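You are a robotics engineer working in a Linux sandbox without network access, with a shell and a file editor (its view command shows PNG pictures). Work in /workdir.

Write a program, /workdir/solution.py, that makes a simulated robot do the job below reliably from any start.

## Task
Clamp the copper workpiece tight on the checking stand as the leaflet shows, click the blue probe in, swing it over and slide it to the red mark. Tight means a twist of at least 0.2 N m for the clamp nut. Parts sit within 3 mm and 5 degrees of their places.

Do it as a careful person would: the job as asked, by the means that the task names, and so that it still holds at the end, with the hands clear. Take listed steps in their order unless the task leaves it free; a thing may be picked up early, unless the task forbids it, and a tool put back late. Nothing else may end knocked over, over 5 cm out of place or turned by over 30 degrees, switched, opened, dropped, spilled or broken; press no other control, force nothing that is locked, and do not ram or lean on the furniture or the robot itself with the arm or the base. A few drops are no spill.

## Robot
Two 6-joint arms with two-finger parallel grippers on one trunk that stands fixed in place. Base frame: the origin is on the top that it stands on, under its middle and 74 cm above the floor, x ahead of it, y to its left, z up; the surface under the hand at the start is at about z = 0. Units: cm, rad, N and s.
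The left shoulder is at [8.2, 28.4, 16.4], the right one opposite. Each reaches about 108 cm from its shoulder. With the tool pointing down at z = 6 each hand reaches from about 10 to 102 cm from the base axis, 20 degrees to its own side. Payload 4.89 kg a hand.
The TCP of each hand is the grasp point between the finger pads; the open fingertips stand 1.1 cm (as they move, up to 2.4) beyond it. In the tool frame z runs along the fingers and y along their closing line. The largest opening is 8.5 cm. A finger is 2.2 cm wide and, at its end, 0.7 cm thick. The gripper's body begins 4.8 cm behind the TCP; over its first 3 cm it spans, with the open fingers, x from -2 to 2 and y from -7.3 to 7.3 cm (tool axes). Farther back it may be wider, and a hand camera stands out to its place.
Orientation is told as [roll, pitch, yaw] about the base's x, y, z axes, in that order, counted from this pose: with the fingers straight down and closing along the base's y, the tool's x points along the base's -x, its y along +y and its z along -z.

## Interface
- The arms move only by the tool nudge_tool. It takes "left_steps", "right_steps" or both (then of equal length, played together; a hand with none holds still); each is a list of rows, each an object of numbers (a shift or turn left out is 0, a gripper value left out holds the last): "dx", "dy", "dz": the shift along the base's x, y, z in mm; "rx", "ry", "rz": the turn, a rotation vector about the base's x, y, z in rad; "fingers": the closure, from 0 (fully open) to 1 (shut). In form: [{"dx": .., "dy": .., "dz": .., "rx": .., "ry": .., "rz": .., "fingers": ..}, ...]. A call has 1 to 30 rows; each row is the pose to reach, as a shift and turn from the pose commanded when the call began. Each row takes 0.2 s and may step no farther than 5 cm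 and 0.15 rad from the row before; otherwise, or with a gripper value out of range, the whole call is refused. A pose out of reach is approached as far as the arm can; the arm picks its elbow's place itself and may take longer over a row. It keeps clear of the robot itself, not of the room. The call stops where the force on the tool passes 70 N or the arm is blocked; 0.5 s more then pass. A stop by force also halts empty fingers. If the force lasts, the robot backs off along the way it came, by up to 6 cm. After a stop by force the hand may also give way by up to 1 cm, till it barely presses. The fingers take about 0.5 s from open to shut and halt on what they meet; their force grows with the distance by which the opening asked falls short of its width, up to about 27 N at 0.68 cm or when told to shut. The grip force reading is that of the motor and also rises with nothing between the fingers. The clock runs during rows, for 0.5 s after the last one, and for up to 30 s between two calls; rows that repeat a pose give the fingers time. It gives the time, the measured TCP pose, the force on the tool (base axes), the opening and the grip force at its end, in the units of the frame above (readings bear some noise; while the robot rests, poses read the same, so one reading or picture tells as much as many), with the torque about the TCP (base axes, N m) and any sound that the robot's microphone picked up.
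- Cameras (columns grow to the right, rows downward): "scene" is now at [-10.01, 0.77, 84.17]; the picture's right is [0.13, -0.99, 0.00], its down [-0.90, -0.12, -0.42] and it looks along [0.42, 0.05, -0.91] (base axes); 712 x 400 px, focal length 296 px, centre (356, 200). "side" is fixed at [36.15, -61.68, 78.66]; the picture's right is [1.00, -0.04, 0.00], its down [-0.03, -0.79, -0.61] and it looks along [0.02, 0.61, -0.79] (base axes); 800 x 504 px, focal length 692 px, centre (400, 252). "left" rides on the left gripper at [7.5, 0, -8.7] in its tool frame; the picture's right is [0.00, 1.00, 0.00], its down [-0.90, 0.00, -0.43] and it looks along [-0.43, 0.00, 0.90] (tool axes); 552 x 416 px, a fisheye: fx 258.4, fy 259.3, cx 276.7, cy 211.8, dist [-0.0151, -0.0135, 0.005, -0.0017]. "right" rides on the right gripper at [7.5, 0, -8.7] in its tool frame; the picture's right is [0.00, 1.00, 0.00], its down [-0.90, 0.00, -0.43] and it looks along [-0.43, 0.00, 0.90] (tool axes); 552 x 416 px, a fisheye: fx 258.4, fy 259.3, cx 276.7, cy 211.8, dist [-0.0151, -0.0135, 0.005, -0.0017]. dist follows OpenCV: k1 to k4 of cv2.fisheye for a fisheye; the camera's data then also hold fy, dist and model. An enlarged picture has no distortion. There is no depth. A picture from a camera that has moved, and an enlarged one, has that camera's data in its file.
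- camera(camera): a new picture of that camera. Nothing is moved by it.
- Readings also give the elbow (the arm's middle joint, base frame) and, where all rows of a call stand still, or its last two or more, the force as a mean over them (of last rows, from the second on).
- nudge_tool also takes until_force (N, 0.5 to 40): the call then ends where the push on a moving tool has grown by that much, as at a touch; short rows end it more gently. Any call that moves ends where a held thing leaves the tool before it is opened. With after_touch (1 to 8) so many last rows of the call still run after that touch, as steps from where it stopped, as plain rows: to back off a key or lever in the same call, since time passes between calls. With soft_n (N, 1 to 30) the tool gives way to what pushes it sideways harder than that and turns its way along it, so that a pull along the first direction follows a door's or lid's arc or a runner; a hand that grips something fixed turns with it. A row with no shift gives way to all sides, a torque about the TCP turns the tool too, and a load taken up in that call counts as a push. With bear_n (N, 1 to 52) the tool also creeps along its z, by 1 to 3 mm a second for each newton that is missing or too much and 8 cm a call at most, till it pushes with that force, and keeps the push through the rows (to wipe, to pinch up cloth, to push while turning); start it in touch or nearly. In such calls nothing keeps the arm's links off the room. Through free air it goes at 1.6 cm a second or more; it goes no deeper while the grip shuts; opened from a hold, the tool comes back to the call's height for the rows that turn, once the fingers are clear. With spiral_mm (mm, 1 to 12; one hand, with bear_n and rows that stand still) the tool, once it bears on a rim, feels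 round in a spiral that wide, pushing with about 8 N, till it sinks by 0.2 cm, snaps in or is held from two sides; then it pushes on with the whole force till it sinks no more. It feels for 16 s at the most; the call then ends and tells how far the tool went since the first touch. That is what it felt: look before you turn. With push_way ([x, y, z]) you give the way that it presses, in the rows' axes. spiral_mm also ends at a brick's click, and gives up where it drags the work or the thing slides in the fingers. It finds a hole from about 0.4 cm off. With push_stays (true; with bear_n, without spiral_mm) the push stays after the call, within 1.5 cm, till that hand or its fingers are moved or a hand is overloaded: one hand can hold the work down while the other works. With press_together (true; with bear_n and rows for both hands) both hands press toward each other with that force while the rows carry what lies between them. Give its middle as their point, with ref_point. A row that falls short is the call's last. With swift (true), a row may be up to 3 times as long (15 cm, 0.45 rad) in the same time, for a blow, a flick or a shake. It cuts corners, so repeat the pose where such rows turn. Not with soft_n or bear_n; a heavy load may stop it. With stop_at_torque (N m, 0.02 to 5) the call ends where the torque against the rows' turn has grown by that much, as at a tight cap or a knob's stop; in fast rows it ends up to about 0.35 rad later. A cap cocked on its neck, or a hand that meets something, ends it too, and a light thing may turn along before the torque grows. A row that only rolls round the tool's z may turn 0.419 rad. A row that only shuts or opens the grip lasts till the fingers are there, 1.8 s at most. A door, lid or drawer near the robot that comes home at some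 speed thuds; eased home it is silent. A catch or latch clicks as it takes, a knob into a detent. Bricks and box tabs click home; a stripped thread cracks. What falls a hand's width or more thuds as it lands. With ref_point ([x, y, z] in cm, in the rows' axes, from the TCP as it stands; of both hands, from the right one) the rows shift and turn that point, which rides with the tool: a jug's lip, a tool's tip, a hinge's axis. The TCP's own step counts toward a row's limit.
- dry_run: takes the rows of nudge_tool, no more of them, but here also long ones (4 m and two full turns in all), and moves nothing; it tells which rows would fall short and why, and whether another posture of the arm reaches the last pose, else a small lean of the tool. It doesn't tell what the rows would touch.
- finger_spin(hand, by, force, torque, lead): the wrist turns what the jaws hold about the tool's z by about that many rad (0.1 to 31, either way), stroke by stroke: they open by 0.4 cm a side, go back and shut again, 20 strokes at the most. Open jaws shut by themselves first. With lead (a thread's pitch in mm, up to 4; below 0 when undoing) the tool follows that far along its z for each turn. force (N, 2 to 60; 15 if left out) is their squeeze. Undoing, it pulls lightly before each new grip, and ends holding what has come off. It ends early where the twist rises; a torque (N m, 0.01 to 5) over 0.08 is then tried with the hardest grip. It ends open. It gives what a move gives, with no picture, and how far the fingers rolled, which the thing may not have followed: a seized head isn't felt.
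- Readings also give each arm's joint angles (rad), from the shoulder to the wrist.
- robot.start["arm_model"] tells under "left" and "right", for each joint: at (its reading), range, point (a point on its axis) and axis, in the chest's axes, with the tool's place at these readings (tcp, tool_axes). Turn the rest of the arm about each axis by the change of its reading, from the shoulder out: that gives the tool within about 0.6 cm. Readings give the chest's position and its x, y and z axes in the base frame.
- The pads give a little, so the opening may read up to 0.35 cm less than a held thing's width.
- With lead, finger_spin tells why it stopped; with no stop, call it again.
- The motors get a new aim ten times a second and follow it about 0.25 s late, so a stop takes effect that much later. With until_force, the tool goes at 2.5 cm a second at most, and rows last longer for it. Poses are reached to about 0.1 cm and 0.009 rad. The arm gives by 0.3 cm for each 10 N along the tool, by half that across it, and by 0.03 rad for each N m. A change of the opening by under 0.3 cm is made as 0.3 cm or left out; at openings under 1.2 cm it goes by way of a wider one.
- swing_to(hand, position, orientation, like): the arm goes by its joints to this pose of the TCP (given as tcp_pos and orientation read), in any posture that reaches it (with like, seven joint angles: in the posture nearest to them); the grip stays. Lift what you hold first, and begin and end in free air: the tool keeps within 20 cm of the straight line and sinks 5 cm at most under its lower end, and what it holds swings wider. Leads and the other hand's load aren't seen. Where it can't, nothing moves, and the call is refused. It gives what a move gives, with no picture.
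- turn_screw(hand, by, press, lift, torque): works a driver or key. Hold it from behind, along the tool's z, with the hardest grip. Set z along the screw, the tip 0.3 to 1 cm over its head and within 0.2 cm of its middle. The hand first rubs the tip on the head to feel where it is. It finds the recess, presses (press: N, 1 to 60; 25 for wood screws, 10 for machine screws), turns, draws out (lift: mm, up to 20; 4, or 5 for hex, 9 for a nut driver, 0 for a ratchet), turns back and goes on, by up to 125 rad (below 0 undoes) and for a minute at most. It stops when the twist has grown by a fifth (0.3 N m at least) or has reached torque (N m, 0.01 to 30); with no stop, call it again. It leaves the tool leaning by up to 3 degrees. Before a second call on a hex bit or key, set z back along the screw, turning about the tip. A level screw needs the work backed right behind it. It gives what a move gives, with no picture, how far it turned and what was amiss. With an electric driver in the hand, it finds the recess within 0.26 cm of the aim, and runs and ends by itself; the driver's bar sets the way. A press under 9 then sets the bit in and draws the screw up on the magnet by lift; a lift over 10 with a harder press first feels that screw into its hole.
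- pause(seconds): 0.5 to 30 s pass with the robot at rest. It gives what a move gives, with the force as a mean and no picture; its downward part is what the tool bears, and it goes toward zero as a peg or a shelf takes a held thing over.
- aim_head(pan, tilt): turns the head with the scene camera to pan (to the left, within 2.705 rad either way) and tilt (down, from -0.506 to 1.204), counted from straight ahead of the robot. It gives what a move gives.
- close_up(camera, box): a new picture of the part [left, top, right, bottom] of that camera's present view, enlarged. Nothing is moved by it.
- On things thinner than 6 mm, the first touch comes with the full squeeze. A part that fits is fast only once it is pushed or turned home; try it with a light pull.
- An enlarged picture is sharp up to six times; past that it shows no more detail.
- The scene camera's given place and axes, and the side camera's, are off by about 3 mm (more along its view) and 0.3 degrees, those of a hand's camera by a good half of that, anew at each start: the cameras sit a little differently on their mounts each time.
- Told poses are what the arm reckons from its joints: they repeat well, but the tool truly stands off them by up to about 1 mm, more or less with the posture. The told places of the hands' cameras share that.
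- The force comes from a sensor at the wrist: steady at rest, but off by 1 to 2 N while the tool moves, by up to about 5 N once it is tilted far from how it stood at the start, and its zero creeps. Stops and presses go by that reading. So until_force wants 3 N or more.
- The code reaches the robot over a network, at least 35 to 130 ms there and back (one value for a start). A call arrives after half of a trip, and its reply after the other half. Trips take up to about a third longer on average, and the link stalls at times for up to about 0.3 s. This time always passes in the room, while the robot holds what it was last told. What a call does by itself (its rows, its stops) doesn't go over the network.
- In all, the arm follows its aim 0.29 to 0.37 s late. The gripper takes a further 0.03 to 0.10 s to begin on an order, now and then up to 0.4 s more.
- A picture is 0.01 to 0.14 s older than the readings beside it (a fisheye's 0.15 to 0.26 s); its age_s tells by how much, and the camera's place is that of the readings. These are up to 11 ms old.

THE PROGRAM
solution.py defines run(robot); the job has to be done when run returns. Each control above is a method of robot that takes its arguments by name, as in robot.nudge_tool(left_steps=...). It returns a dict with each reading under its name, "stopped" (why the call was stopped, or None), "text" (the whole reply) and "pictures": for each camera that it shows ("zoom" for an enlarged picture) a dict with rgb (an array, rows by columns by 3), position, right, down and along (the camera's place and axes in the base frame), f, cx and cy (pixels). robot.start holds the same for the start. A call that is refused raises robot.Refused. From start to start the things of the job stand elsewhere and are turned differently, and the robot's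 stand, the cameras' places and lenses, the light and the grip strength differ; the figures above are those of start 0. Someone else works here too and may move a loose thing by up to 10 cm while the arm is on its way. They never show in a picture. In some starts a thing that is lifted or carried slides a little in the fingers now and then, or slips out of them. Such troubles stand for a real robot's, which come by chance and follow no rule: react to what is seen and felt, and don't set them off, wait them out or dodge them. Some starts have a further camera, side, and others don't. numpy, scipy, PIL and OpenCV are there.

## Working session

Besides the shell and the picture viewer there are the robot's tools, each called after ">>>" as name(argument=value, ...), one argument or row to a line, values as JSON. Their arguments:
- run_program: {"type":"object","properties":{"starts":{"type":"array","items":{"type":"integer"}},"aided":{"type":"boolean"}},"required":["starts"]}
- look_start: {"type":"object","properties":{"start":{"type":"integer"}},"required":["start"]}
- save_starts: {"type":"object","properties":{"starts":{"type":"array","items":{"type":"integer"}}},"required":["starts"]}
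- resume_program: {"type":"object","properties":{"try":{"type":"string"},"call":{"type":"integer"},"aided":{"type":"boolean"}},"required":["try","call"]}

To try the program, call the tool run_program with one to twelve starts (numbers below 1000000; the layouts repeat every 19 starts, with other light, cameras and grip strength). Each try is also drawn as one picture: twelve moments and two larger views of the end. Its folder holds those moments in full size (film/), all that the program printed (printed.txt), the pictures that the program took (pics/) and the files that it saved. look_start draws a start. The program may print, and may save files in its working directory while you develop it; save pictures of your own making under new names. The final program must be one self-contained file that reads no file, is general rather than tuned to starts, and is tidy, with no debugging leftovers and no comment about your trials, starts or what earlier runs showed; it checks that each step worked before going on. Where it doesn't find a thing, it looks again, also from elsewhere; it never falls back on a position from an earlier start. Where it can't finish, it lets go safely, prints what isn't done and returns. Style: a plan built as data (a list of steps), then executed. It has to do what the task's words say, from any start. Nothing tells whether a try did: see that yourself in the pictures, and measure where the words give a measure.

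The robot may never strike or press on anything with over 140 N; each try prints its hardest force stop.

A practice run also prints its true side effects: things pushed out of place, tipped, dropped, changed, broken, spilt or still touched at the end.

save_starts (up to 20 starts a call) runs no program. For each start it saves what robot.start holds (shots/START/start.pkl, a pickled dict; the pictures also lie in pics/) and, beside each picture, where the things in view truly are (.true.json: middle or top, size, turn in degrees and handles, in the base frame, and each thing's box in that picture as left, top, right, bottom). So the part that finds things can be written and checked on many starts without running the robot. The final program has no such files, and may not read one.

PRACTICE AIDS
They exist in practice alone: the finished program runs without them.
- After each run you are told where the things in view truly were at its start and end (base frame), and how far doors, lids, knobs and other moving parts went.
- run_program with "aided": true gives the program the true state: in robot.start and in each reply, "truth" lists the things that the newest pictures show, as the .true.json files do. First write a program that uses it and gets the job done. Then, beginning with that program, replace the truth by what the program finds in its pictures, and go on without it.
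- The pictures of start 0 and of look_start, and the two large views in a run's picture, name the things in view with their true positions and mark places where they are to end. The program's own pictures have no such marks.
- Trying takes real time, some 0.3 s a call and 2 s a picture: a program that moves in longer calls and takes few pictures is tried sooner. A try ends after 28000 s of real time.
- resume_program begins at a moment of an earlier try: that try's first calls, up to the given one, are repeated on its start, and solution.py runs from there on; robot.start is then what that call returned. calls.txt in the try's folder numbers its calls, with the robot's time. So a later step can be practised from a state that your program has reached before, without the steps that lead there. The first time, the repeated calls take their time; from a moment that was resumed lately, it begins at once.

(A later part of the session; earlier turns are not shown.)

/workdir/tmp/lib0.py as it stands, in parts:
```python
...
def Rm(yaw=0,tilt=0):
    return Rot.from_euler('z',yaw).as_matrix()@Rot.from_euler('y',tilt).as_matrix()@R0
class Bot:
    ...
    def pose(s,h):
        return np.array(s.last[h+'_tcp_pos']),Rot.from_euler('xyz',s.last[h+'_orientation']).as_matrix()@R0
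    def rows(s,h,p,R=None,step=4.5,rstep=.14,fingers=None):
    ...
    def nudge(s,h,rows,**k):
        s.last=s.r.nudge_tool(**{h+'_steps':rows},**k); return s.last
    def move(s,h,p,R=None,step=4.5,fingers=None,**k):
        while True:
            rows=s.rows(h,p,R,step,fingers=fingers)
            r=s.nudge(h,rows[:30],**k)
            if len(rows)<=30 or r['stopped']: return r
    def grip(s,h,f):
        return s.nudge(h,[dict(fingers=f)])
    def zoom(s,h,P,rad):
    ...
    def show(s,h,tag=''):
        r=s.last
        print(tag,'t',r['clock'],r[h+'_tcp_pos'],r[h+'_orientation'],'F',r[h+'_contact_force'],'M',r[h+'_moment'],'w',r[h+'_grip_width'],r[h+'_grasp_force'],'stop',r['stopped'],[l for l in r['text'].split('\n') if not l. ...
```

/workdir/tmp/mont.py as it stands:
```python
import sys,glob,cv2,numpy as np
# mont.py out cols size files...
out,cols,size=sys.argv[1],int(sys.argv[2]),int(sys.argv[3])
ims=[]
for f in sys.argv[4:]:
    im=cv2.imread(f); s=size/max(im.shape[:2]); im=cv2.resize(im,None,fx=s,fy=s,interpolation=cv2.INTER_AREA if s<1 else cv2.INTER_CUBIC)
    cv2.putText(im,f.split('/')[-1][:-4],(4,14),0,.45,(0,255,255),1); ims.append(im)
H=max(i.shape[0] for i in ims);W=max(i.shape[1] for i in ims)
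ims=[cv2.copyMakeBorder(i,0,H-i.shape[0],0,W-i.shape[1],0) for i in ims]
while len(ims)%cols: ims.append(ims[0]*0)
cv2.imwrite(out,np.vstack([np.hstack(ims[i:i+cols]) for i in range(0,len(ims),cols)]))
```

>>> run_program(
  starts=[0],
)

```text
start 0: the program ran to its end; ended at 60 s after 50 calls; force stops 0; side effects: none; picture: runs/004_start0/film.png
truly, at the start (base frame, cm): locating pin middle [25.7, 2.0, 1.5], turned 126.0 degrees; locating pin middle [15.8, -13.4, 1.5], turned -63.0 degrees; copper test workpiece middle [22.8, -8.9, 0.8], turned -103.0 degrees; clamp washer middle [44.5, 10.5, 2.1], turned -90.0 degrees; clamp nut middle [24.5, 27.4, 0.8], turned -8.0 degrees; gauging probe middle [27.0, -23.0, 6.6], turned -90.0 degrees; probe leaflet middle [57.9, -9.2, 13.3], turned -90.0 degrees; notebook middle [60.0, 35.0, 0.7], turned -84.0 degrees; swing arm middle [42.3, -15.3, 8.0], turned to 80.0 degrees (shut 0.0, open 80.0); probe slide middle [40.9, -16.8, 7.9], slid to 0.0 (shut 0.0, open 4.2)
truly, at the end (base frame, cm): locating pin middle [25.7, 2.0, 1.5], turned 126.0 degrees; locating pin middle [15.8, -13.4, 1.5], turned -63.0 degrees; copper test workpiece middle [22.8, -8.9, 0.8], turned -103.0 degrees; clamp washer middle [44.5, 10.5, 2.1], turned -90.0 degrees; clamp nut middle [24.5, 27.4, 0.8], turned -8.0 degrees; gauging probe middle [27.0, -23.0, 6.6], turned -90.0 degrees; probe slide middle [40.9, -16.8, 7.9], slid to 0.0 (shut 0.0, open 4.2); swing arm middle [42.3, -15.3, 8.0], turned to 80.0 degrees (shut 0.0, open 80.0); notebook middle [60.0, 35.0, 0.7], turned -84.0 degrees; probe leaflet middle [57.9, -9.2, 13.3], turned -90.0 degrees
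truly, parts that move: swing arm turns from 0 (shut) to 80 (open) degrees: 80 at the start, 80 to 80 on the way, 80 at the end; probe slide slides from 0 (shut) to 42 (open) mm: 0 at the start, 0 to 0 on the way, 0 at the end
1, 0.4, 1.3] M [-0.06, 0.01, 0.03] w 2.56 0.0 stop None []
pre t 28.8 [18.95, -2.02, 3.54] [0.0, 0.0, 0.0] F [0.0, 0.2, 0.1] M [-0.02, 0.0, 0.01] w 1.24 0.0 stop None ["right joints allow a turn about the tool's z of: [2.094, -3.84]"]
touch 0.85 t 30.9 [18.94, -2.01, 2.44] [0.0, 0.0, 0.0] F [-0.2, 0.1, 0.6] M [-0.02, -0.02, 0.02] w 1.24 0.1 stop stopped in row 8 (right hand): the force on the tool changed by as much as was asked; the commanded pose now lies on the row's line, as far along as the tool got ["right joints allow a turn about the tool's z of: [2.094, -3.84]", "stopped in row 8 (right hand): the force on the tool changed by as much as was asked; the commanded pose now lies on the row's line, as far along as the tool got"]
pause t 31.9 [18.94, -2.01, 2.44] [0.0, 0.0, 0.0] F [-0.1, 0.5, 0.5] M [-0.07, 0.01, 0.01] w 1.24 0.1 stop None []
pre t 34.2 [19.03, -1.99, 3.47] [0.0, 0.0, 0.0] F [-0.6, 0.1, 0.4] M [-0.01, -0.08, -0.01] w 0.0 20.4 stop None ["right joints allow a turn about the tool's z of: [2.094, -3.84]"]
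touch 1 t 36.3 [19.06, -2.0, 2.41] [0.0, 0.0, 0.0] F [0.0, 0.3, 1.0] M [-0.01, -0.01, 0.0] w 0.0 20.6 stop stopped in row 8 (right hand): the force on the tool changed by as much as was asked; the commanded pose now lies on the row's line, as far along as the tool got ["right joints allow a turn about the tool's z of: [2.094, -3.84]", "stopped in row 8 (right hand): the force on the tool changed by as much as was asked; the commanded pose now lies on the row's line, as far along as the tool got"]
pause t 37.4 [19.06, -2.0, 2.41] [0.0, 0.0, 0.0] F [0.3, 0.1, 0.7] M [-0.01, 0.05, -0.01] w 0.0 20.7 stop None []
 t 48.2 [36.02, -15.01, 35.03] [-0.007, 0.663, 1.565] F [0.2, 1.1, -0.4] M [-0.14, -0.02, 0.01] w 0.0 20.8 stop None ["right joints allow a turn about the tool's z of: [3.84, -2.269]"]
 t 50.4 [36.03, -15.0, 35.01] [-0.005, 0.663, 1.565] F [-0.1, 0.7, -0.6] M [-0.11, -0.04, 0.03] w 8.52 0.1 stop None []
 t 52.6 [36.03, -15.0, 35.01] [-0.005, 0.663, 1.565] F [0.2, 0.9, -0.2] M [-0.1, -0.02, 0.01] w 4.72 0.0 stop None []
 t 54.8 [36.03, -15.0, 35.0] [-0.005, 0.663, 1.565] F [0.1, 0.9, -0.3] M [-0.11, -0.03, 0.01] w 2.12 0.0 stop None []
 t 57.0 [36.03, -15.0, 35.0] [-0.005, 0.663, 1.565] F [0.1, 1.1, -0.8] M [-0.17, -0.02, 0.01] w 0.0 19.4 stop None []
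 t 60.2 [35.97, -14.99, 34.97] [-0.662, -0.002, 0.002] F [0.3, 0.7, -0.5] M [-0.08, -0.01, -0.02] w 0.0 19.3 stop None ["right joints allow a turn about the tool's z of: [2.269, -3.84]"]
```

```bash
cd /workdir; grep -E '^(pre|pause)' runs/004_start0/printed.txt | cut -c1-130; python3 tmp/mont.py tmp/m.png 3 600 $(ls runs/004_start0/pics/*side.png | tail -5) $(ls runs/004_start0/pics/*right.png | tail -1)
```

```text
pre t 5.6 [19.03, -2.01, 3.52] [0.0, 0.0, 0.0] F [0.1, -0.8, 0.6] M [0.11, 0.02, 0.02] w 8.52 0.0 stop None ["right joints allow a
pause t 10.1 [19.05, -1.96, 1.1] [0.0, 0.0, 0.0] F [0.0, 0.0, 0.5] M [0.01, -0.01, -0.01] w 8.52 0.1 stop None []
pre t 12.4 [19.02, -2.0, 3.5] [0.0, 0.0, 0.0] F [-0.2, -0.2, 0.1] M [0.04, -0.02, -0.01] w 5.92 0.2 stop None ["right joints allow
pause t 16.1 [19.02, -1.95, 1.91] [0.0, 0.0, 0.0] F [0.0, -0.1, 0.8] M [0.03, 0.02, 0.0] w 5.92 0.5 stop None []
pre t 18.4 [18.93, -2.12, 3.5] [0.0, 0.0, 0.0] F [0.3, -0.3, 0.1] M [0.05, 0.06, 0.0] w 4.28 0.1 stop None ["right joints allow a 
pause t 21.7 [19.01, -2.02, 2.23] [0.0, 0.0, 0.0] F [0.0, -0.4, 0.4] M [0.06, 0.0, 0.01] w 4.24 0.0 stop None []
pre t 23.4 [18.99, -2.04, 3.51] [0.0, 0.0, 0.0] F [-0.3, 0.1, -0.5] M [-0.01, -0.04, 0.0] w 2.56 0.2 stop None ["right joints allo
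pause t 26.5 [19.03, -2.0, 2.38] [0.0, 0.0, 0.0] F [0.1, 0.4, 1.3] M [-0.06, 0.01, 0.03] w 2.56 0.0 stop None []
pre t 28.8 [18.95, -2.02, 3.54] [0.0, 0.0, 0.0] F [0.0, 0.2, 0.1] M [-0.02, 0.0, 0.01] w 1.24 0.0 stop None ["right joints allow a
pause t 31.9 [18.94, -2.01, 2.44] [0.0, 0.0, 0.0] F [-0.1, 0.5, 0.5] M [-0.07, 0.01, 0.01] w 1.24 0.1 stop None []
pre t 34.2 [19.03, -1.99, 3.47] [0.0, 0.0, 0.0] F [-0.6, 0.1, 0.4] M [-0.01, -0.08, -0.01] w 0.0 20.4 stop None ["right joints all
pause t 37.4 [19.06, -2.0, 2.41] [0.0, 0.0, 0.0] F [0.3, 0.1, 0.7] M [-0.01, 0.05, -0.01] w 0.0 20.7 stop None []
```

View /workdir/tmp/m.png

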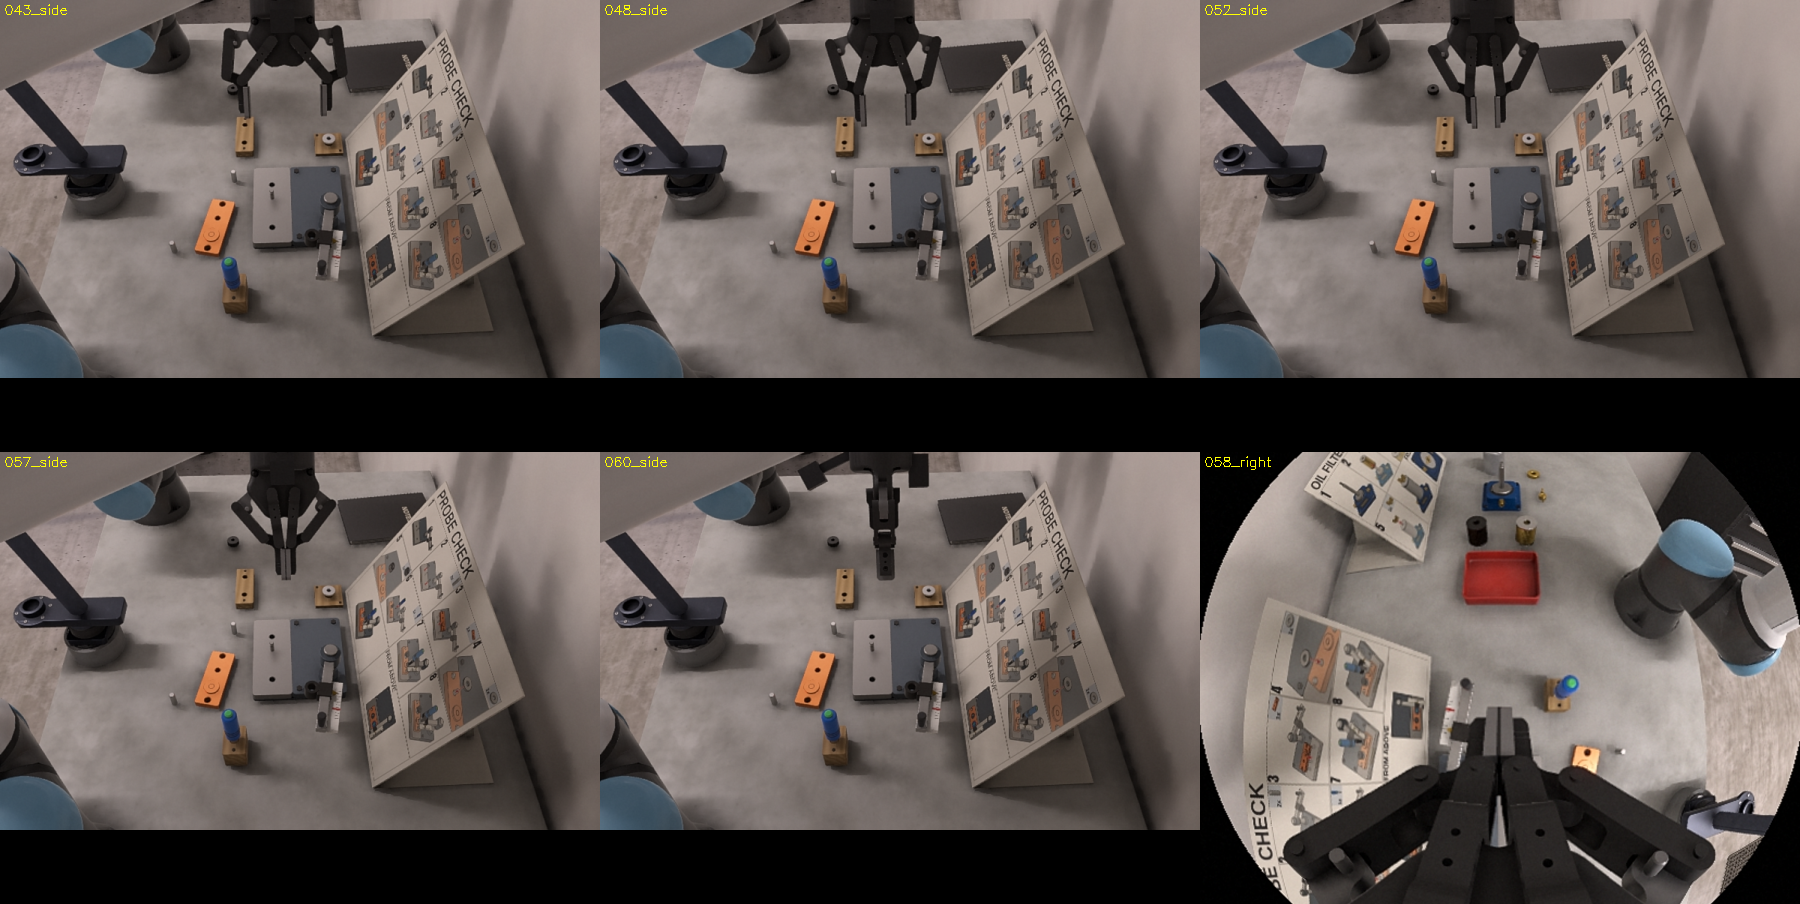

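```bash
cd /workdir
cat >> tmp/lib0.py <<'E'
    def wait(s,t=.5):
        s.last=s.r.pause(seconds=t)
    def fine(s,h,p,R=None,**k):
        s.move(h,p,R,**k); s.move(h,p,R)
    def side(s,P,rad=5):
        c=s.r.start['pictures']['side']; v=np.array(P)-c['position']; z=v@c['along']
        u=c['cx']+c['f']*(v@c['right'])/z; w=c['cy']+c['f']*(v@c['down'])/z; q=c['f']*rad/z
        return s.r.close_up(camera='side',box=[int(u-q*1.58),int(w-q),int(u+q*1.58),int(w+q)])
    def width(s,h,w): return s.grip(h,float(np.clip(1-w/8.52,0,1)))
E
sed -i "s/if not l.startswith(('left_','right_','chest','clock','head'))/if not l.startswith(('left_','right_','chest','clock','head','right joints','left joints'))/; s/,'stop',r\['stopped'\]//" tmp/lib0.py
cat > tmp/e3.py <<'E'
def run(robot):
    b=Bot(robot); h='right'
    b.move('left',[50,45,35])
    b.move(h,[38,-16,32])
    for pin,hole in [((25.72,2.03),(33.0,-0.6)),((15.8,-13.4),(33.0,-10.2))]:
        b.move(h,[*pin,12],Rm(0),fingers=.7)
        b.fine(h,[*pin,4.3],Rm(0)); b.wait(); b.zoom(h,[*pin,2],2.5)
        b.grip(h,1); b.show(h,'grip');b.zoom(h,[*pin,2],2.5)
        b.move(h,[*pin,10]); b.show(h,'lift')
        b.move(h,[*hole,10]); b.fine(h,[*hole,6.8],Rm(0)); b.wait(); b.zoom(h,[*hole,3],2.5)
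        b.move(h,[*hole,3],step=.15,until_force=4); b.show(h,'touch'); b.wait(); b.show(h)
        b.zoom(h,[*hole,3],2.5)
        b.nudge(h,[{}]*8,bear_n=12); b.show(h,'bear')
        b.width(h,2.2); b.move(h,[*hole,8]); b.wait(); b.zoom(h,[*hole,3],2.5)
        b.move(h,[*hole,12])
    # workpiece
    W=(22.75,-8.8); a=np.radians(-103+90)
    b.move(h,[*W,10],Rm(np.pi/2+a),fingers=.25)
    b.fine(h,[*W,2.5],Rm(np.pi/2+a)); b.grip(h,1); b.show(h,'gripW')
    b.move(h,[*W,10]); b.show(h,'lift'); b.wait(); robot.camera(camera=h)
    b.move(h,[33,-5.4,10],Rm(np.pi/2)); b.fine(h,[33,-5.4,7.4],Rm(np.pi/2)); b.wait(); robot.camera(camera=h); b.side([33,-5.4,4],7)
    b.move(h,[33,-5.4,3.5],step=.15,until_force=4); b.show(h,'touch'); b.wait(); b.show(h)
    b.nudge(h,[{}]*8,bear_n=10); b.show(h,'bear'); b.side([33,-5.4,4],7)
    b.width(h,6); b.move(h,[33,-5.4,14]); b.move(h,[31,-5.4,14],Rm(0),fingers=0); b.wait(); b.zoom(h,[33,-5.4,3],6.5)
E
cat tmp/lib0.py tmp/e3.py > solution.py
```

```text
(no output)
```

>>> run_program(
  starts=[0],
)

```text
start 0: the program ran to its end; ended at 72 s after 68 calls; force stops 0; side effects: none; picture: runs/005_start0/film.png
truly, at the start (base frame, cm): locating pin middle [25.7, 2.0, 1.5], turned 126.0 degrees; locating pin middle [15.8, -13.4, 1.5], turned -63.0 degrees; copper test workpiece middle [22.8, -8.9, 0.8], turned -103.0 degrees; clamp washer middle [44.5, 10.5, 2.1], turned -90.0 degrees; clamp nut middle [24.5, 27.4, 0.8], turned -8.0 degrees; gauging probe middle [27.0, -23.0, 6.6], turned -90.0 degrees; probe leaflet middle [57.9, -9.2, 13.3], turned -90.0 degrees; notebook middle [60.0, 35.0, 0.7], turned -84.0 degrees; swing arm middle [42.3, -15.3, 8.0], turned to 80.0 degrees (shut 0.0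, open 80.0); probe slide middle [40.9, -16.8, 7.9], slid to 0.0 (shut 0.0, open 4.2)
truly, at the end (base frame, cm): locating pin middle [33.0, -0.7, 2.1], turned 125.0 degrees; locating pin middle [33.0, -10.3, 2.1], turned -62.0 degrees; copper test workpiece middle [33.0, -5.5, 2.8], turned -90.0 degrees; clamp washer middle [44.5, 10.5, 2.1], turned -90.0 degrees; clamp nut middle [24.5, 27.4, 0.8], turned -8.0 degrees; gauging probe middle [27.0, -23.0, 6.6], turned -90.0 degrees; swing arm middle [42.3, -15.3, 8.0], turned to 80.0 degrees (shut 0.0, open 80.0); probe slide middle [40.9, -16.8, 7.9], slid to 0.0 (shut 0.0, open 4.2); probe leaflet middle [57.9, -9.2, 13.3], turned -90.0 degrees; notebook middle [60.0, 35.0, 0.7], turned -84.0 degrees; scrap tray middle [36.0, -45.8, 1.5], turned -90.0 degrees
truly, parts that move: swing arm turns from 0 (shut) to 80 (open) degrees: 80 at the start, 80 to 80 on the way, 80 at the end; probe slide slides from 0 (shut) to 42 (open) mm: 0 at the start, 0 to 0 on the way, 0 at the end
grip t 8.8 [25.75, 1.98, 4.3] [0.002, 0.002, 0.007] F [0.3, -0.3, 0.5] M [0.03, 0.05, -0.01] w 1.0 26.9 []
lift t 9.9 [25.71, 2.01, 10.01] [0.002, 0.002, 0.007] F [0.1, 0.2, -0.4] M [-0.02, 0.03, 0.0] w 1.0 26.7 []
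touch t 16.0 [33.06, -0.65, 6.08] [0.002, 0.0, 0.0] F [-0.1, 0.2, -0.6] M [-0.03, -0.01, 0.0] w 1.0 27.2 ["stopped in row 8 (right hand): the force on the tool changed by as much as was asked; the commanded pose now lies on the row's line, as far along as the tool got"]
 t 17.1 [33.06, -0.66, 6.08] [0.002, 0.0, 0.0] F [-0.1, 0.2, -0.3] M [-0.03, -0.01, 0.0] w 1.0 27.0 []
bear t 19.4 [33.07, -0.65, 4.89] [0.0, 0.0, 0.0] F [-2.0, -2.8, 11.8] M [-0.04, 0.07, 0.02] w 1.0 26.1 []
grip t 29.3 [15.75, -13.38, 4.3] [0.002, -0.002, -0.002] F [0.1, 0.0, 1.0] M [0.01, 0.02, 0.01] w 1.0 26.9 []
lift t 30.4 [15.84, -13.4, 10.04] [0.002, -0.002, -0.002] F [0.0, 0.3, -0.5] M [-0.04, 0.01, 0.0] w 1.0 26.7 []
touch t 36.2 [33.02, -10.13, 6.17] [-0.002, 0.002, -0.002] F [-0.2, -0.4, 0.1] M [-0.05, 0.01, 0.0] w 1.0 27.2 ["stopped in row 6 (right hand): the force on the tool changed by as much as was asked; the commanded pose now lies on the row's line, as far along as the tool got"]
 t 37.3 [33.02, -10.13, 6.18] [0.0, 0.002, -0.002] F [-0.2, 0.1, 0.2] M [-0.09, 0.02, -0.01] w 1.0 27.1 []
bear t 39.6 [32.97, -10.22, 4.89] [-0.005, 0.002, -0.002] F [-0.9, -4.2, 5.5] M [-0.09, 0.04, 0.01] w 1.0 26.5 []
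gripW t 50.0 [22.75, -8.77, 2.48] [-0.005, 0.002, 1.341] F [-0.4, 0.3, 2.6] M [-0.02, -0.11, 0.01] w 4.36 26.8 []
lift t 51.0 [22.69, -8.91, 9.96] [-0.005, 0.002, 1.341] F [-0.2, -0.1, -4.8] M [0.03, -0.03, 0.0] w 4.36 27.1 []
touch t 61.4 [33.01, -5.41, 4.52] [0.0, -0.005, 1.565] F [0.1, 0.1, -5.1] M [-0.01, 0.01, -0.01] w 4.36 27.1 ["stopped in row 23 (right hand): the force on the tool changed by as much as was asked; the commanded pose now lies on the row's line, as far along as the tool got"]
 t 62.4 [33.02, -5.4, 4.54] [-0.002, -0.005, 1.565] F [-0.2, 0.7, -4.9] M [-0.08, -0.04, 0.0] w 4.36 26.6 []
bear t 64.7 [33.06, -5.37, 4.48] [-0.003, -0.005, 1.565] F [0.4, -0.5, 2.1] M [0.16, 0.06, -0.06] w 4.36 26.5 []
```

```bash
cd /workdir; ls runs/005_start0/pics/*.png | wc -l; python3 tmp/mont.py tmp/m.png 4 400 $(ls runs/005_start0/pics/*.png | tail -n +5 | sed -n '1,5p;8,9p;11,15p'); tail -3 runs/005_start0/calls.txt
```

```text
19
66 70.5 s nudge_tool
67 71.6 s pause
68 71.7 s close_up
```

View /workdir/tmp/m.png

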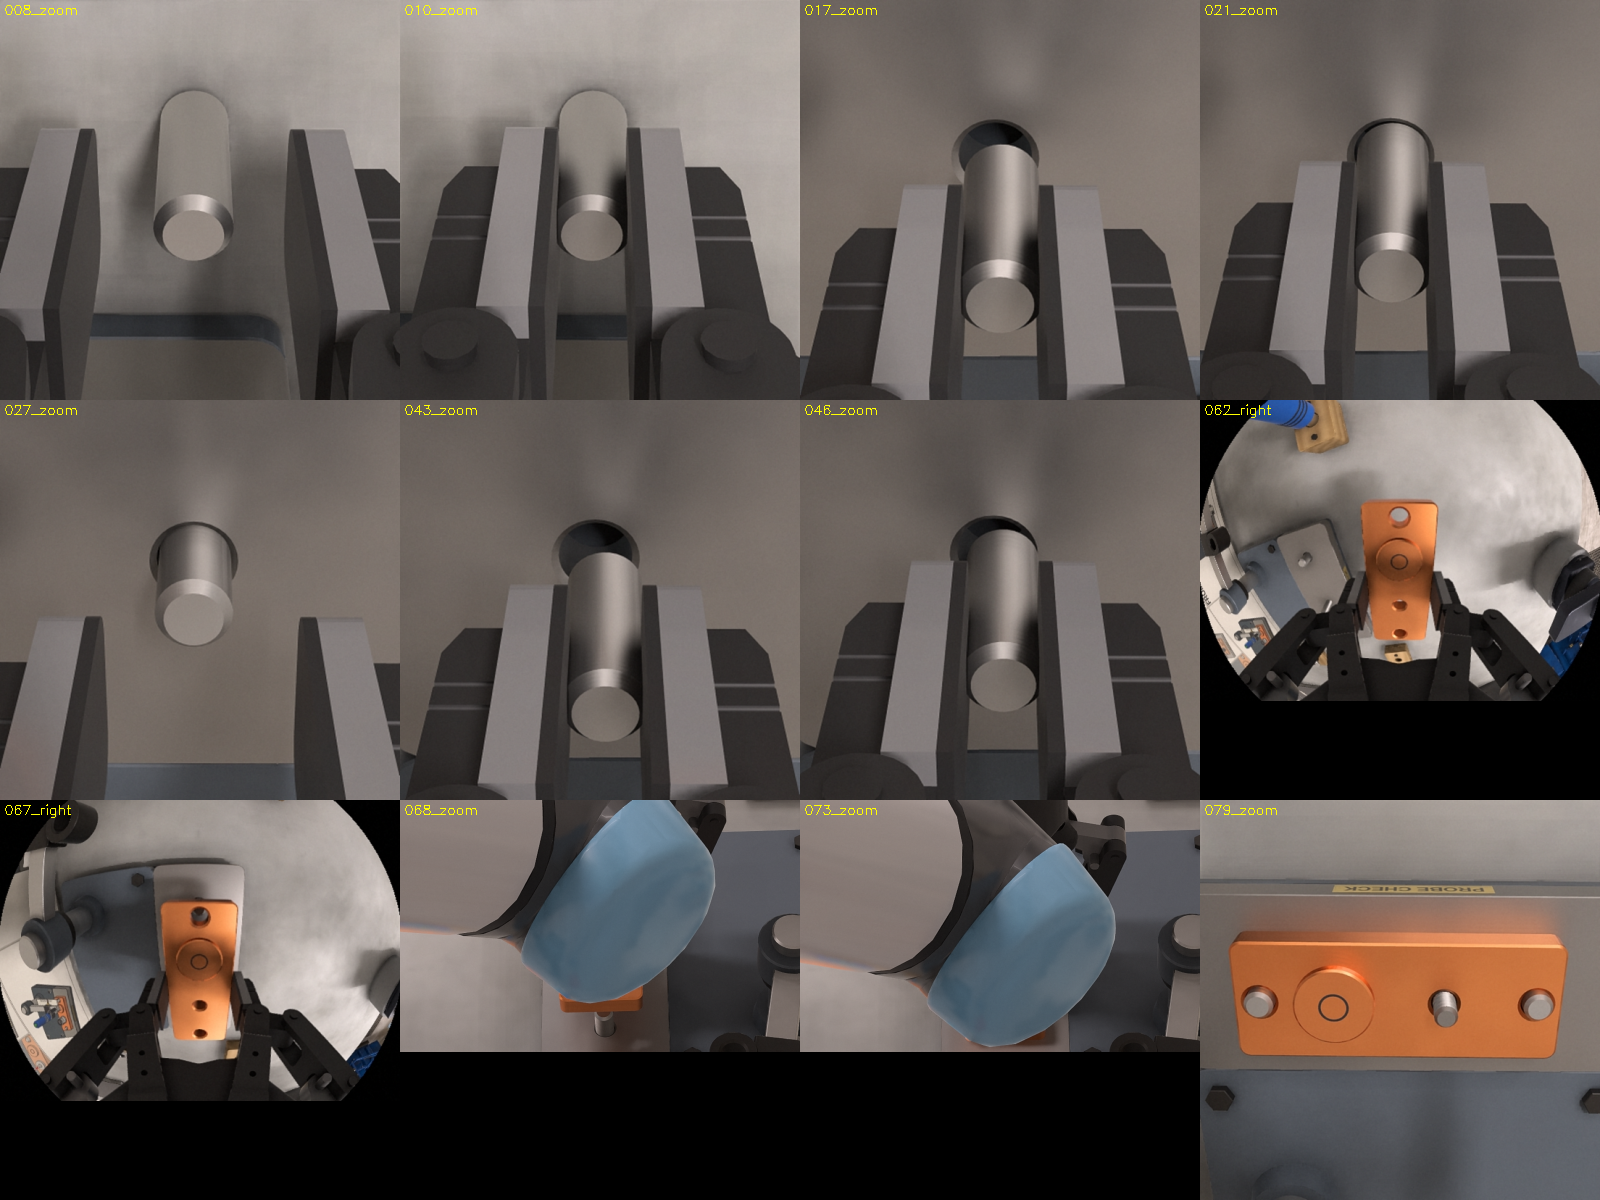

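```bash
cd /workdir
cat > tmp/e4.py <<'E'
def run(robot):
    b=Bot(robot); h='right'
    b.wait()
    S=(33.0,-3.85); Wa=(44.55,10.55)
    b.move(h,[33,-4,14]); b.move(h,[*Wa,14],Rm(0),fingers=.5)
    b.fine(h,[*Wa,4.15],Rm(0)); b.wait(); b.zoom(h,[*Wa,2],3)
    b.grip(h,1); b.show(h,'gripWasher');b.zoom(h,[*Wa,2],3)
    b.move(h,[*Wa,12]); b.show(h,'lift'); b.wait(); b.zoom(h,[*Wa,2],3)
    b.move(h,[*S,10]); b.fine(h,[*S,7.4],Rm(0)); b.wait(); b.zoom(h,[*S,4.5],3)
    b.move(h,[*S,5],step=.15,until_force=4); b.show(h,'touch'); b.wait(); b.zoom(h,[*S,3.5],3)
    b.nudge(h,[{}]*6,bear_n=5); b.show(h,'bear')
    b.width(h,3.3); b.move(h,[*S,10]); b.wait(); b.zoom(h,[*S,3.5],3)
    N=(24.5,27.45)
    b.move(h,[*N,10],fingers=.5); b.fine(h,[*N,2.8],Rm(0)); b.grip(h,1); b.show(h,'gripnut'); b.zoom(h,[*N,1],3)
    b.move(h,[*N,10]); b.move(h,[*S,10]); b.fine(h,[*S,8],Rm(0)); b.wait(); b.zoom(h,[*S,5.5],3)
    b.move(h,[*S,5],step=.15,until_force=4); b.show(h,'touch'); b.wait(); b.zoom(h,[*S,4.5],3)
    b.nudge(h,[{}]*6,bear_n=5); b.show(h,'bear')
    for i in range(4):
        b.last=robot.finger_spin(hand=h,by=12,force=15,torque=.3,lead=1.25); b.show(h,'spin'); b.zoom(h,[*S,4.5],3)
E
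cat tmp/lib0.py tmp/e4.py > solution.py
```

```text
(no output)
```

>>> resume_program(
  try="005_start0",
  call=68,
)

```text
start 0: the program ran to its end; ended at 122 s after 48 calls; force stops 0; side effects: none; picture: runs/006_start0/film.png
truly, at the start (base frame, cm): locating pin middle [25.7, 2.0, 1.5], turned 126.0 degrees; locating pin middle [15.8, -13.4, 1.5], turned -63.0 degrees; copper test workpiece middle [22.8, -8.9, 0.8], turned -103.0 degrees; clamp washer middle [44.5, 10.5, 2.1], turned -90.0 degrees; clamp nut middle [24.5, 27.4, 0.8], turned -8.0 degrees; gauging probe middle [27.0, -23.0, 6.6], turned -90.0 degrees; probe leaflet middle [57.9, -9.2, 13.3], turned -90.0 degrees; notebook middle [60.0, 35.0, 0.7], turned -84.0 degrees; swing arm middle [42.3, -15.3, 8.0], turned to 80.0 degrees (shut 0.0, open 80.0); probe slide middle [40.9, -16.8, 7.9], slid to 0.0 (shut 0.0, open 4.2)
truly, at the end (base frame, cm): locating pin middle [33.0, -0.7, 2.1], turned 125.0 degrees; locating pin middle [33.0, -10.3, 2.1], turned -62.0 degrees; copper test workpiece middle [33.0, -5.5, 2.8], turned -90.0 degrees; clamp washer middle [33.0, -3.8, 3.4], turned -90.0 degrees; clamp nut middle [24.5, 27.4, 0.8], turned -8.0 degrees; gauging probe middle [27.0, -23.0, 6.6], turned -90.0 degrees; swing arm middle [42.3, -15.3, 8.0], turned to 80.0 degrees (shut 0.0, open 80.0); probe slide middle [40.9, -16.8, 7.9], slid to 0.0 (shut 0.0, open 4.2); probe leaflet middle [57.9, -9.2, 13.3], turned -90.0 degrees; notebook middle [60.0, 35.0, 0.7], turned -84.0 degrees; scrap tray middle [36.0, -45.8, 1.5], turned -90.0 degrees
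truly, parts that move: swing arm turns from 0 (shut) to 80 (open) degrees: 80 at the start, 80 to 80 on the way, 80 at the end; probe slide slides from 0 (shut) to 42 (open) mm: 0 at the start, 0 to 0 on the way, 0 at the end
gripWasher t 80.0 [44.45, 10.56, 4.22] [0.004, -0.007, 0.002] F [-0.1, -0.3, 0.2] M [0.05, -0.01, 0.0] w 2.6 26.7 []
lift t 81.1 [44.56, 10.47, 12.01] [0.004, -0.007, 0.002] F [0.1, 0.0, -0.3] M [0.02, 0.01, 0.0] w 2.6 27.4 []
touch t 90.3 [33.0, -3.85, 5.59] [0.005, 0.0, 0.002] F [0.1, -0.1, 0.8] M [0.0, 0.02, 0.0] w 2.6 27.2 ["stopped in row 15 (right hand): the force on the tool changed by as much as was asked; the commanded pose now lies on the row's line, as far along as the tool got"]
bear t 93.2 [33.0, -3.84, 5.58] [0.002, 0.0, 0.0] F [-1.5, -0.4, 5.7] M [-0.16, -0.03, -0.03] w 2.6 26.5 []
gripnut t 101.7 [26.05, 21.64, 9.89] [0.005, 0.002, 0.002] F [-0.2, -0.2, -0.4] M [0.05, -0.04, 0.0] w 0.0 21.1 []
touch t 109.9 [32.96, -3.85, 6.73] [0.002, 0.0, 0.003] F [-0.1, -0.1, 1.1] M [0.01, 0.0, 0.01] w 0.0 21.6 ["stopped in row 11 (right hand): the force on the tool changed by as much as was asked; the commanded pose now lies on the row's line, as far along as the tool got"]
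bear t 112.9 [32.97, -3.8, 6.73] [0.002, 0.0, 0.003] F [-1.3, -1.1, 6.0] M [-0.04, 0.01, 0.0] w 0.0 21.4 []
spin t 115.0 [32.97, -3.8, 6.73] [0.002, 0.0, 0.003] F [0.2, 0.2, 0.6] M [-0.01, 0.01, 0.01] w 0.0 21.9 ['fingers rolled: 0.0', 'strokes: 0', 'stopped: the jaws are shut, and hold nothing']
spin t 117.2 [32.97, -3.8, 6.73] [0.002, 0.0, 0.003] F [-0.2, 0.2, 0.7] M [0.0, -0.03, 0.01] w 0.0 21.5 ['fingers rolled: 0.0', 'strokes: 0', 'stopped: the jaws are shut, and hold nothing']
spin t 119.4 [32.97, -3.8, 6.73] [0.002, 0.0, 0.003] F [-0.1, 0.0, 0.8] M [0.01, -0.03, 0.03] w 0.0 21.4 ['fingers rolled: 0.0', 'strokes: 0', 'stopped: the jaws are shut, and hold nothing']
spin t 121.6 [32.97, -3.8, 6.73] [0.002, 0.0, 0.003] F [0.3, 0.1, 0.4] M [-0.02, 0.04, 0.01] w 0.0 21.8 ['fingers rolled: 0.0', 'strokes: 0', 'stopped: the jaws are shut, and hold nothing']
```

```bash
cd /workdir; sed -n '85,100p' runs/006_start0/calls.txt | tr '\n' ';'; python3 tmp/mont.py tmp/m.png 3 400 $(ls runs/006_start0/pics/*zoom.png | tail -n 13 | head -6)
cat > tmp/e5.py <<'E'
def run(robot):
    b=Bot(robot); h='left'
    b.wait()
    S=(33.0,-3.9)
    b.move('right',[33,-4,25]); b.move('right',[35,-45,30])
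    N=(24.5,27.42)
    b.move(h,[*N,25],Rm(0),fingers=.5);b.show(h);b.move(h,[*N,10],Rm(0)); b.fine(h,[*N,2.8],Rm(0)); b.grip(h,1); b.show(h,'gripnut'); b.zoom(h,[*N,1],3)
    b.move(h,[*N,10]); b.move(h,[*S,10]); b.fine(h,[*S,8],Rm(0)); b.wait(); b.zoom(h,[*S,5.5],3)
    b.move(h,[*S,5],step=.15,until_force=4); b.show(h,'touch'); b.wait(); b.zoom(h,[*S,4.5],3)
    b.nudge(h,[{}]*6,bear_n=5); b.show(h,'bear')
    for i in range(4):
        b.last=robot.finger_spin(hand=h,by=12,force=15,torque=.3,lead=1.25); b.show(h,'spin'); b.zoom(h,[*S,4.5],3)
E
cat tmp/lib0.py tmp/e5.py > solution.py
```

```text
85 86.8 s close_up;86 90.3 s nudge_tool;87 91.3 s pause;88 91.4 s close_up;89 93.2 s nudge_tool;90 94.8 s nudge_tool;91 95.6 s nudge_tool;92 96.9 s pause;93 96.9 s close_up;94 99.0 s nudge_tool;95 99.8 s nudge_tool;96 100.6 s nudge_tool;97 101.7 s nudge_tool;98 101.7 s close_up;99 102.5 s nudge_tool;100 104.4 s nudge_tool;
```

View /workdir/tmp/m.png

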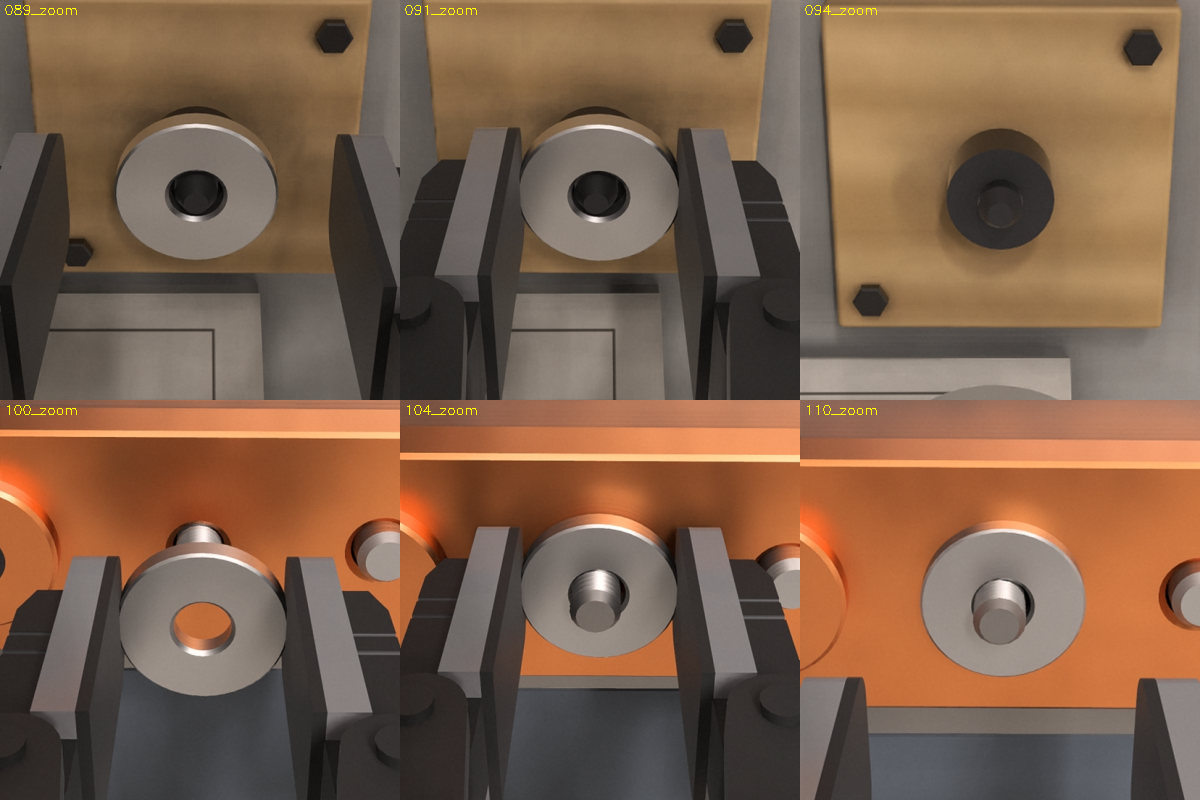

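>>> resume_program(
  try="006_start0",
  call=93,
)

```text
start 0: the program ran to its end; ended at 130 s after 27 calls; force stops 0; side effects: none; picture: runs/007_start0/film.png
truly, at the start (base frame, cm): locating pin middle [25.7, 2.0, 1.5], turned 126.0 degrees; locating pin middle [15.8, -13.4, 1.5], turned -63.0 degrees; copper test workpiece middle [22.8, -8.9, 0.8], turned -103.0 degrees; clamp washer middle [44.5, 10.5, 2.1], turned -90.0 degrees; clamp nut middle [24.5, 27.4, 0.8], turned -8.0 degrees; gauging probe middle [27.0, -23.0, 6.6], turned -90.0 degrees; probe leaflet middle [57.9, -9.2, 13.3], turned -90.0 degrees; notebook middle [60.0, 35.0, 0.7], turned -84.0 degrees; swing arm middle [42.3, -15.3, 8.0], turned to 80.0 degrees (shut 0.0, open 80.0); probe slide middle [40.9, -16.8, 7.9], slid to 0.0 (shut 0.0, open 4.2)
truly, at the end (base frame, cm): locating pin middle [33.0, -0.7, 2.1], turned 125.0 degrees; locating pin middle [33.0, -10.3, 2.1], turned -62.0 degrees; copper test workpiece middle [33.0, -5.5, 2.8], turned -90.0 degrees; clamp washer middle [33.0, -3.8, 3.4], turned -90.0 degrees; clamp nut middle [24.5, 27.4, 0.8], turned -8.0 degrees; gauging probe middle [27.0, -23.0, 6.6], turned -90.0 degrees; swing arm middle [42.3, -15.3, 8.0], turned to 80.0 degrees (shut 0.0, open 80.0); probe slide middle [40.9, -16.8, 7.9], slid to 0.0 (shut 0.0, open 4.2); probe leaflet middle [57.9, -9.2, 13.3], turned -90.0 degrees; scrap tray middle [36.0, -45.8, 1.5], turned -90.0 degrees; new element middle [31.0, -57.0, 2.8], turned -90.0 degrees; clogged element middle [41.0, -57.0, 2.8], turned -90.0 degrees; filter leaflet middle [61.9, -72.0, 13.3], turned -90.0 degrees
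truly, parts that move: swing arm turns from 0 (shut) to 80 (open) degrees: 80 at the start, 80 to 80 on the way, 80 at the end; probe slide slides from 0 (shut) to 42 (open) mm: 0 at the start, 0 to 0 on the way, 0 at the end
 t 104.5 [24.42, 27.39, 24.97] [0.0, 0.0, 0.002] F [0.3, 0.9, -0.6] M [-0.14, 0.07, 0.0] w 4.28 0.0 []
gripnut t 109.0 [24.5, 27.37, 4.32] [-0.002, 0.002, 0.0] F [-0.3, 0.7, 0.3] M [-0.1, -0.03, 0.01] w 0.0 20.9 []
touch t 117.9 [33.01, -3.96, 6.71] [0.004, -0.003, 0.002] F [0.3, -0.7, 0.5] M [0.1, 0.05, 0.02] w 0.0 21.2 ["stopped in row 11 (left hand): the force on the tool changed by as much as was asked; the commanded pose now lies on the row's line, as far along as the tool got"]
bear t 120.9 [33.01, -3.96, 6.71] [0.004, -0.003, 0.002] F [-0.8, 0.4, 5.5] M [0.12, 0.08, 0.01] w 0.0 20.8 []
spin t 123.2 [33.0, -3.96, 6.71] [0.004, -0.003, 0.002] F [0.3, -0.8, 0.3] M [0.1, 0.05, 0.01] w 0.0 20.5 ['fingers rolled: 0.0', 'strokes: 0', 'stopped: the jaws are shut, and hold nothing']
spin t 125.4 [33.0, -3.96, 6.71] [0.004, -0.003, 0.002] F [0.1, -0.9, 0.5] M [0.11, 0.02, 0.01] w 0.0 20.6 ['fingers rolled: 0.0', 'strokes: 0', 'stopped: the jaws are shut, and hold nothing']
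spin t 127.6 [33.0, -3.96, 6.71] [0.004, -0.003, 0.002] F [-0.1, -0.6, 0.5] M [0.08, 0.01, 0.01] w 0.0 21.4 ['fingers rolled: 0.0', 'strokes: 0', 'stopped: the jaws are shut, and hold nothing']
spin t 129.8 [33.0, -3.96, 6.71] [0.004, -0.003, 0.002] F [0.2, -0.6, 0.3] M [0.07, 0.04, 0.01] w 0.0 20.6 ['fingers rolled: 0.0', 'strokes: 0', 'stopped: the jaws are shut, and hold nothing']
```

```bash
cd /workdir; cat > tmp/e6.py <<'E'
import pickle
def run(robot):
    b=Bot(robot)
    b.move('right',[45,-50,32]); b.move('left',[45,50,32])
    def dry(h,pts):
        p0,Ra=b.pose(h); rows=[]
        for p,R in pts:
            d=np.array(p)-p0; w=Rot.from_matrix(R@Ra.T).as_rotvec()
            rows.append(dict(zip(('dx','dy','dz','rx','ry','rz'),map(float,[*(d*10),*w]))))
        return robot.dry_run(**{h+'_steps':rows})
    t=time.time()
    for h in('left','right'):
        r=dry(h,[([24.5,27.4,25],Rm(0)),([24.5,27.4,2.8],Rm(0))]); print(r)
        r=dry(h,[([33,0,25],Rm(0)),([33,0,2.8],Rm(0))]); print(r)
    print(time.time()-t)
    res={}
    for h in('left','right'):
        for x in range(8,44,4):
            for y in range(-32,40,6):
                res[h,x,y]=dry(h,[([35,y/2,25],Rm(0)),([x,y,20],Rm(0)),([x,y,10],Rm(0)),([x,y,2.5],Rm(0))])['text']
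    print(time.time()-t)
    pickle.dump(res,open('reach.pkl','wb'))
E
cat tmp/lib0.py tmp/e6.py > solution.py
```

```text
(no output)
```

>>> run_program(
  starts=[0],
)

```text
start 0: the program ran to its end; ended at 14 s after 222 calls; force stops 0; side effects: none; picture: runs/008_start0/film.png
truly, at the start (base frame, cm): locating pin middle [25.7, 2.0, 1.5], turned 126.0 degrees; locating pin middle [15.8, -13.4, 1.5], turned -63.0 degrees; copper test workpiece middle [22.8, -8.9, 0.8], turned -103.0 degrees; clamp washer middle [44.5, 10.5, 2.1], turned -90.0 degrees; clamp nut middle [24.5, 27.4, 0.8], turned -8.0 degrees; gauging probe middle [27.0, -23.0, 6.6], turned -90.0 degrees; probe leaflet middle [57.9, -9.2, 13.3], turned -90.0 degrees; notebook middle [60.0, 35.0, 0.7], turned -84.0 degrees; swing arm middle [42.3, -15.3, 8.0], turned to 80.0 degrees (shut 0.0, open 80.0); probe slide middle [40.9, -16.8, 7.9], slid to 0.0 (shut 0.0, open 4.2)
truly, at the end (base frame, cm): locating pin middle [25.7, 2.0, 1.5], turned 126.0 degrees; locating pin middle [15.8, -13.4, 1.5], turned -63.0 degrees; copper test workpiece middle [22.8, -8.9, 0.8], turned -103.0 degrees; clamp washer middle [44.5, 10.5, 2.1], turned -90.0 degrees; clamp nut middle [24.5, 27.4, 0.8], turned -8.0 degrees; gauging probe middle [27.0, -23.0, 6.6], turned -90.0 degrees; clogged element middle [41.0, -57.0, 2.8], turned -90.0 degrees; scrap tray middle [36.0, -45.8, 1.5], turned -90.0 degrees; new element middle [31.0, -57.0, 2.8], turned -90.0 degrees; filter leaflet middle [61.9, -72.0, 13.3], turned -90.0 degrees; notebook middle [60.0, 35.0, 0.7], turned -84.0 degrees; probe slide middle [40.9, -16.8, 7.9], slid to 0.0 (shut 0.0, open 4.2); swing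 arm middle [42.3, -15.3, 8.0], turned to 80.0 degrees (shut 0.0, open 80.0); filter cover middle [38.0, -85.0, 3.9], turned -90.0 degrees
truly, parts that move: swing arm turns from 0 (shut) to 80 (open) degrees: 80 at the start, 80 to 80 on the way, 80 at the end; probe slide slides from 0 (shut) to 42 (open) mm: 0 at the start, 0 to 0 on the way, 0 at the end
{'stopped': None, 'text': "left hand would fall short: row 2 (row 2: the arm would meet the robot's body; short by 1.4 cm and 0.0 rad; no clear posture reaches the last pose from here; it does with the tool turned by [-0.192, 0.192, 0.0] rad about the base axes)", 'left hand would fall short': "row 2 (row 2: the arm would meet the robot's body; short by 1.4 cm and 0.0 rad; no clear posture reaches the last pose from here; it does with the tool turned by [-0.192, 0.192, 0.0] rad about the base axes)", 'pictures': {}}
{'stopped': None, 'text': 'every row is in reach', 'every row is in reach': '', 'pictures': {}}
{'stopped': None, 'text': 'right hand would fall short: row 2 (row 2: the arm would meet the other arm; short by 17.5 cm and 0.0 rad; no clear posture reaches the last pose from here; it does with the tool turned by [0.367, 0.367, 0.0] rad about the base axes)', 'right hand would fall short': 'row 2 (row 2: the arm would meet the other arm; short by 17.5 cm and 0.0 rad; no clear posture reaches the last pose from here; it does with the tool turned by [0.367, 0.367, 0.0] rad about the base axes)', 'pictures': {}}
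{'stopped': None, 'text': 'every row is in reach', 'every row is in reach': '', 'pictures': {}}
0.4859428405761719
29.04184341430664
```

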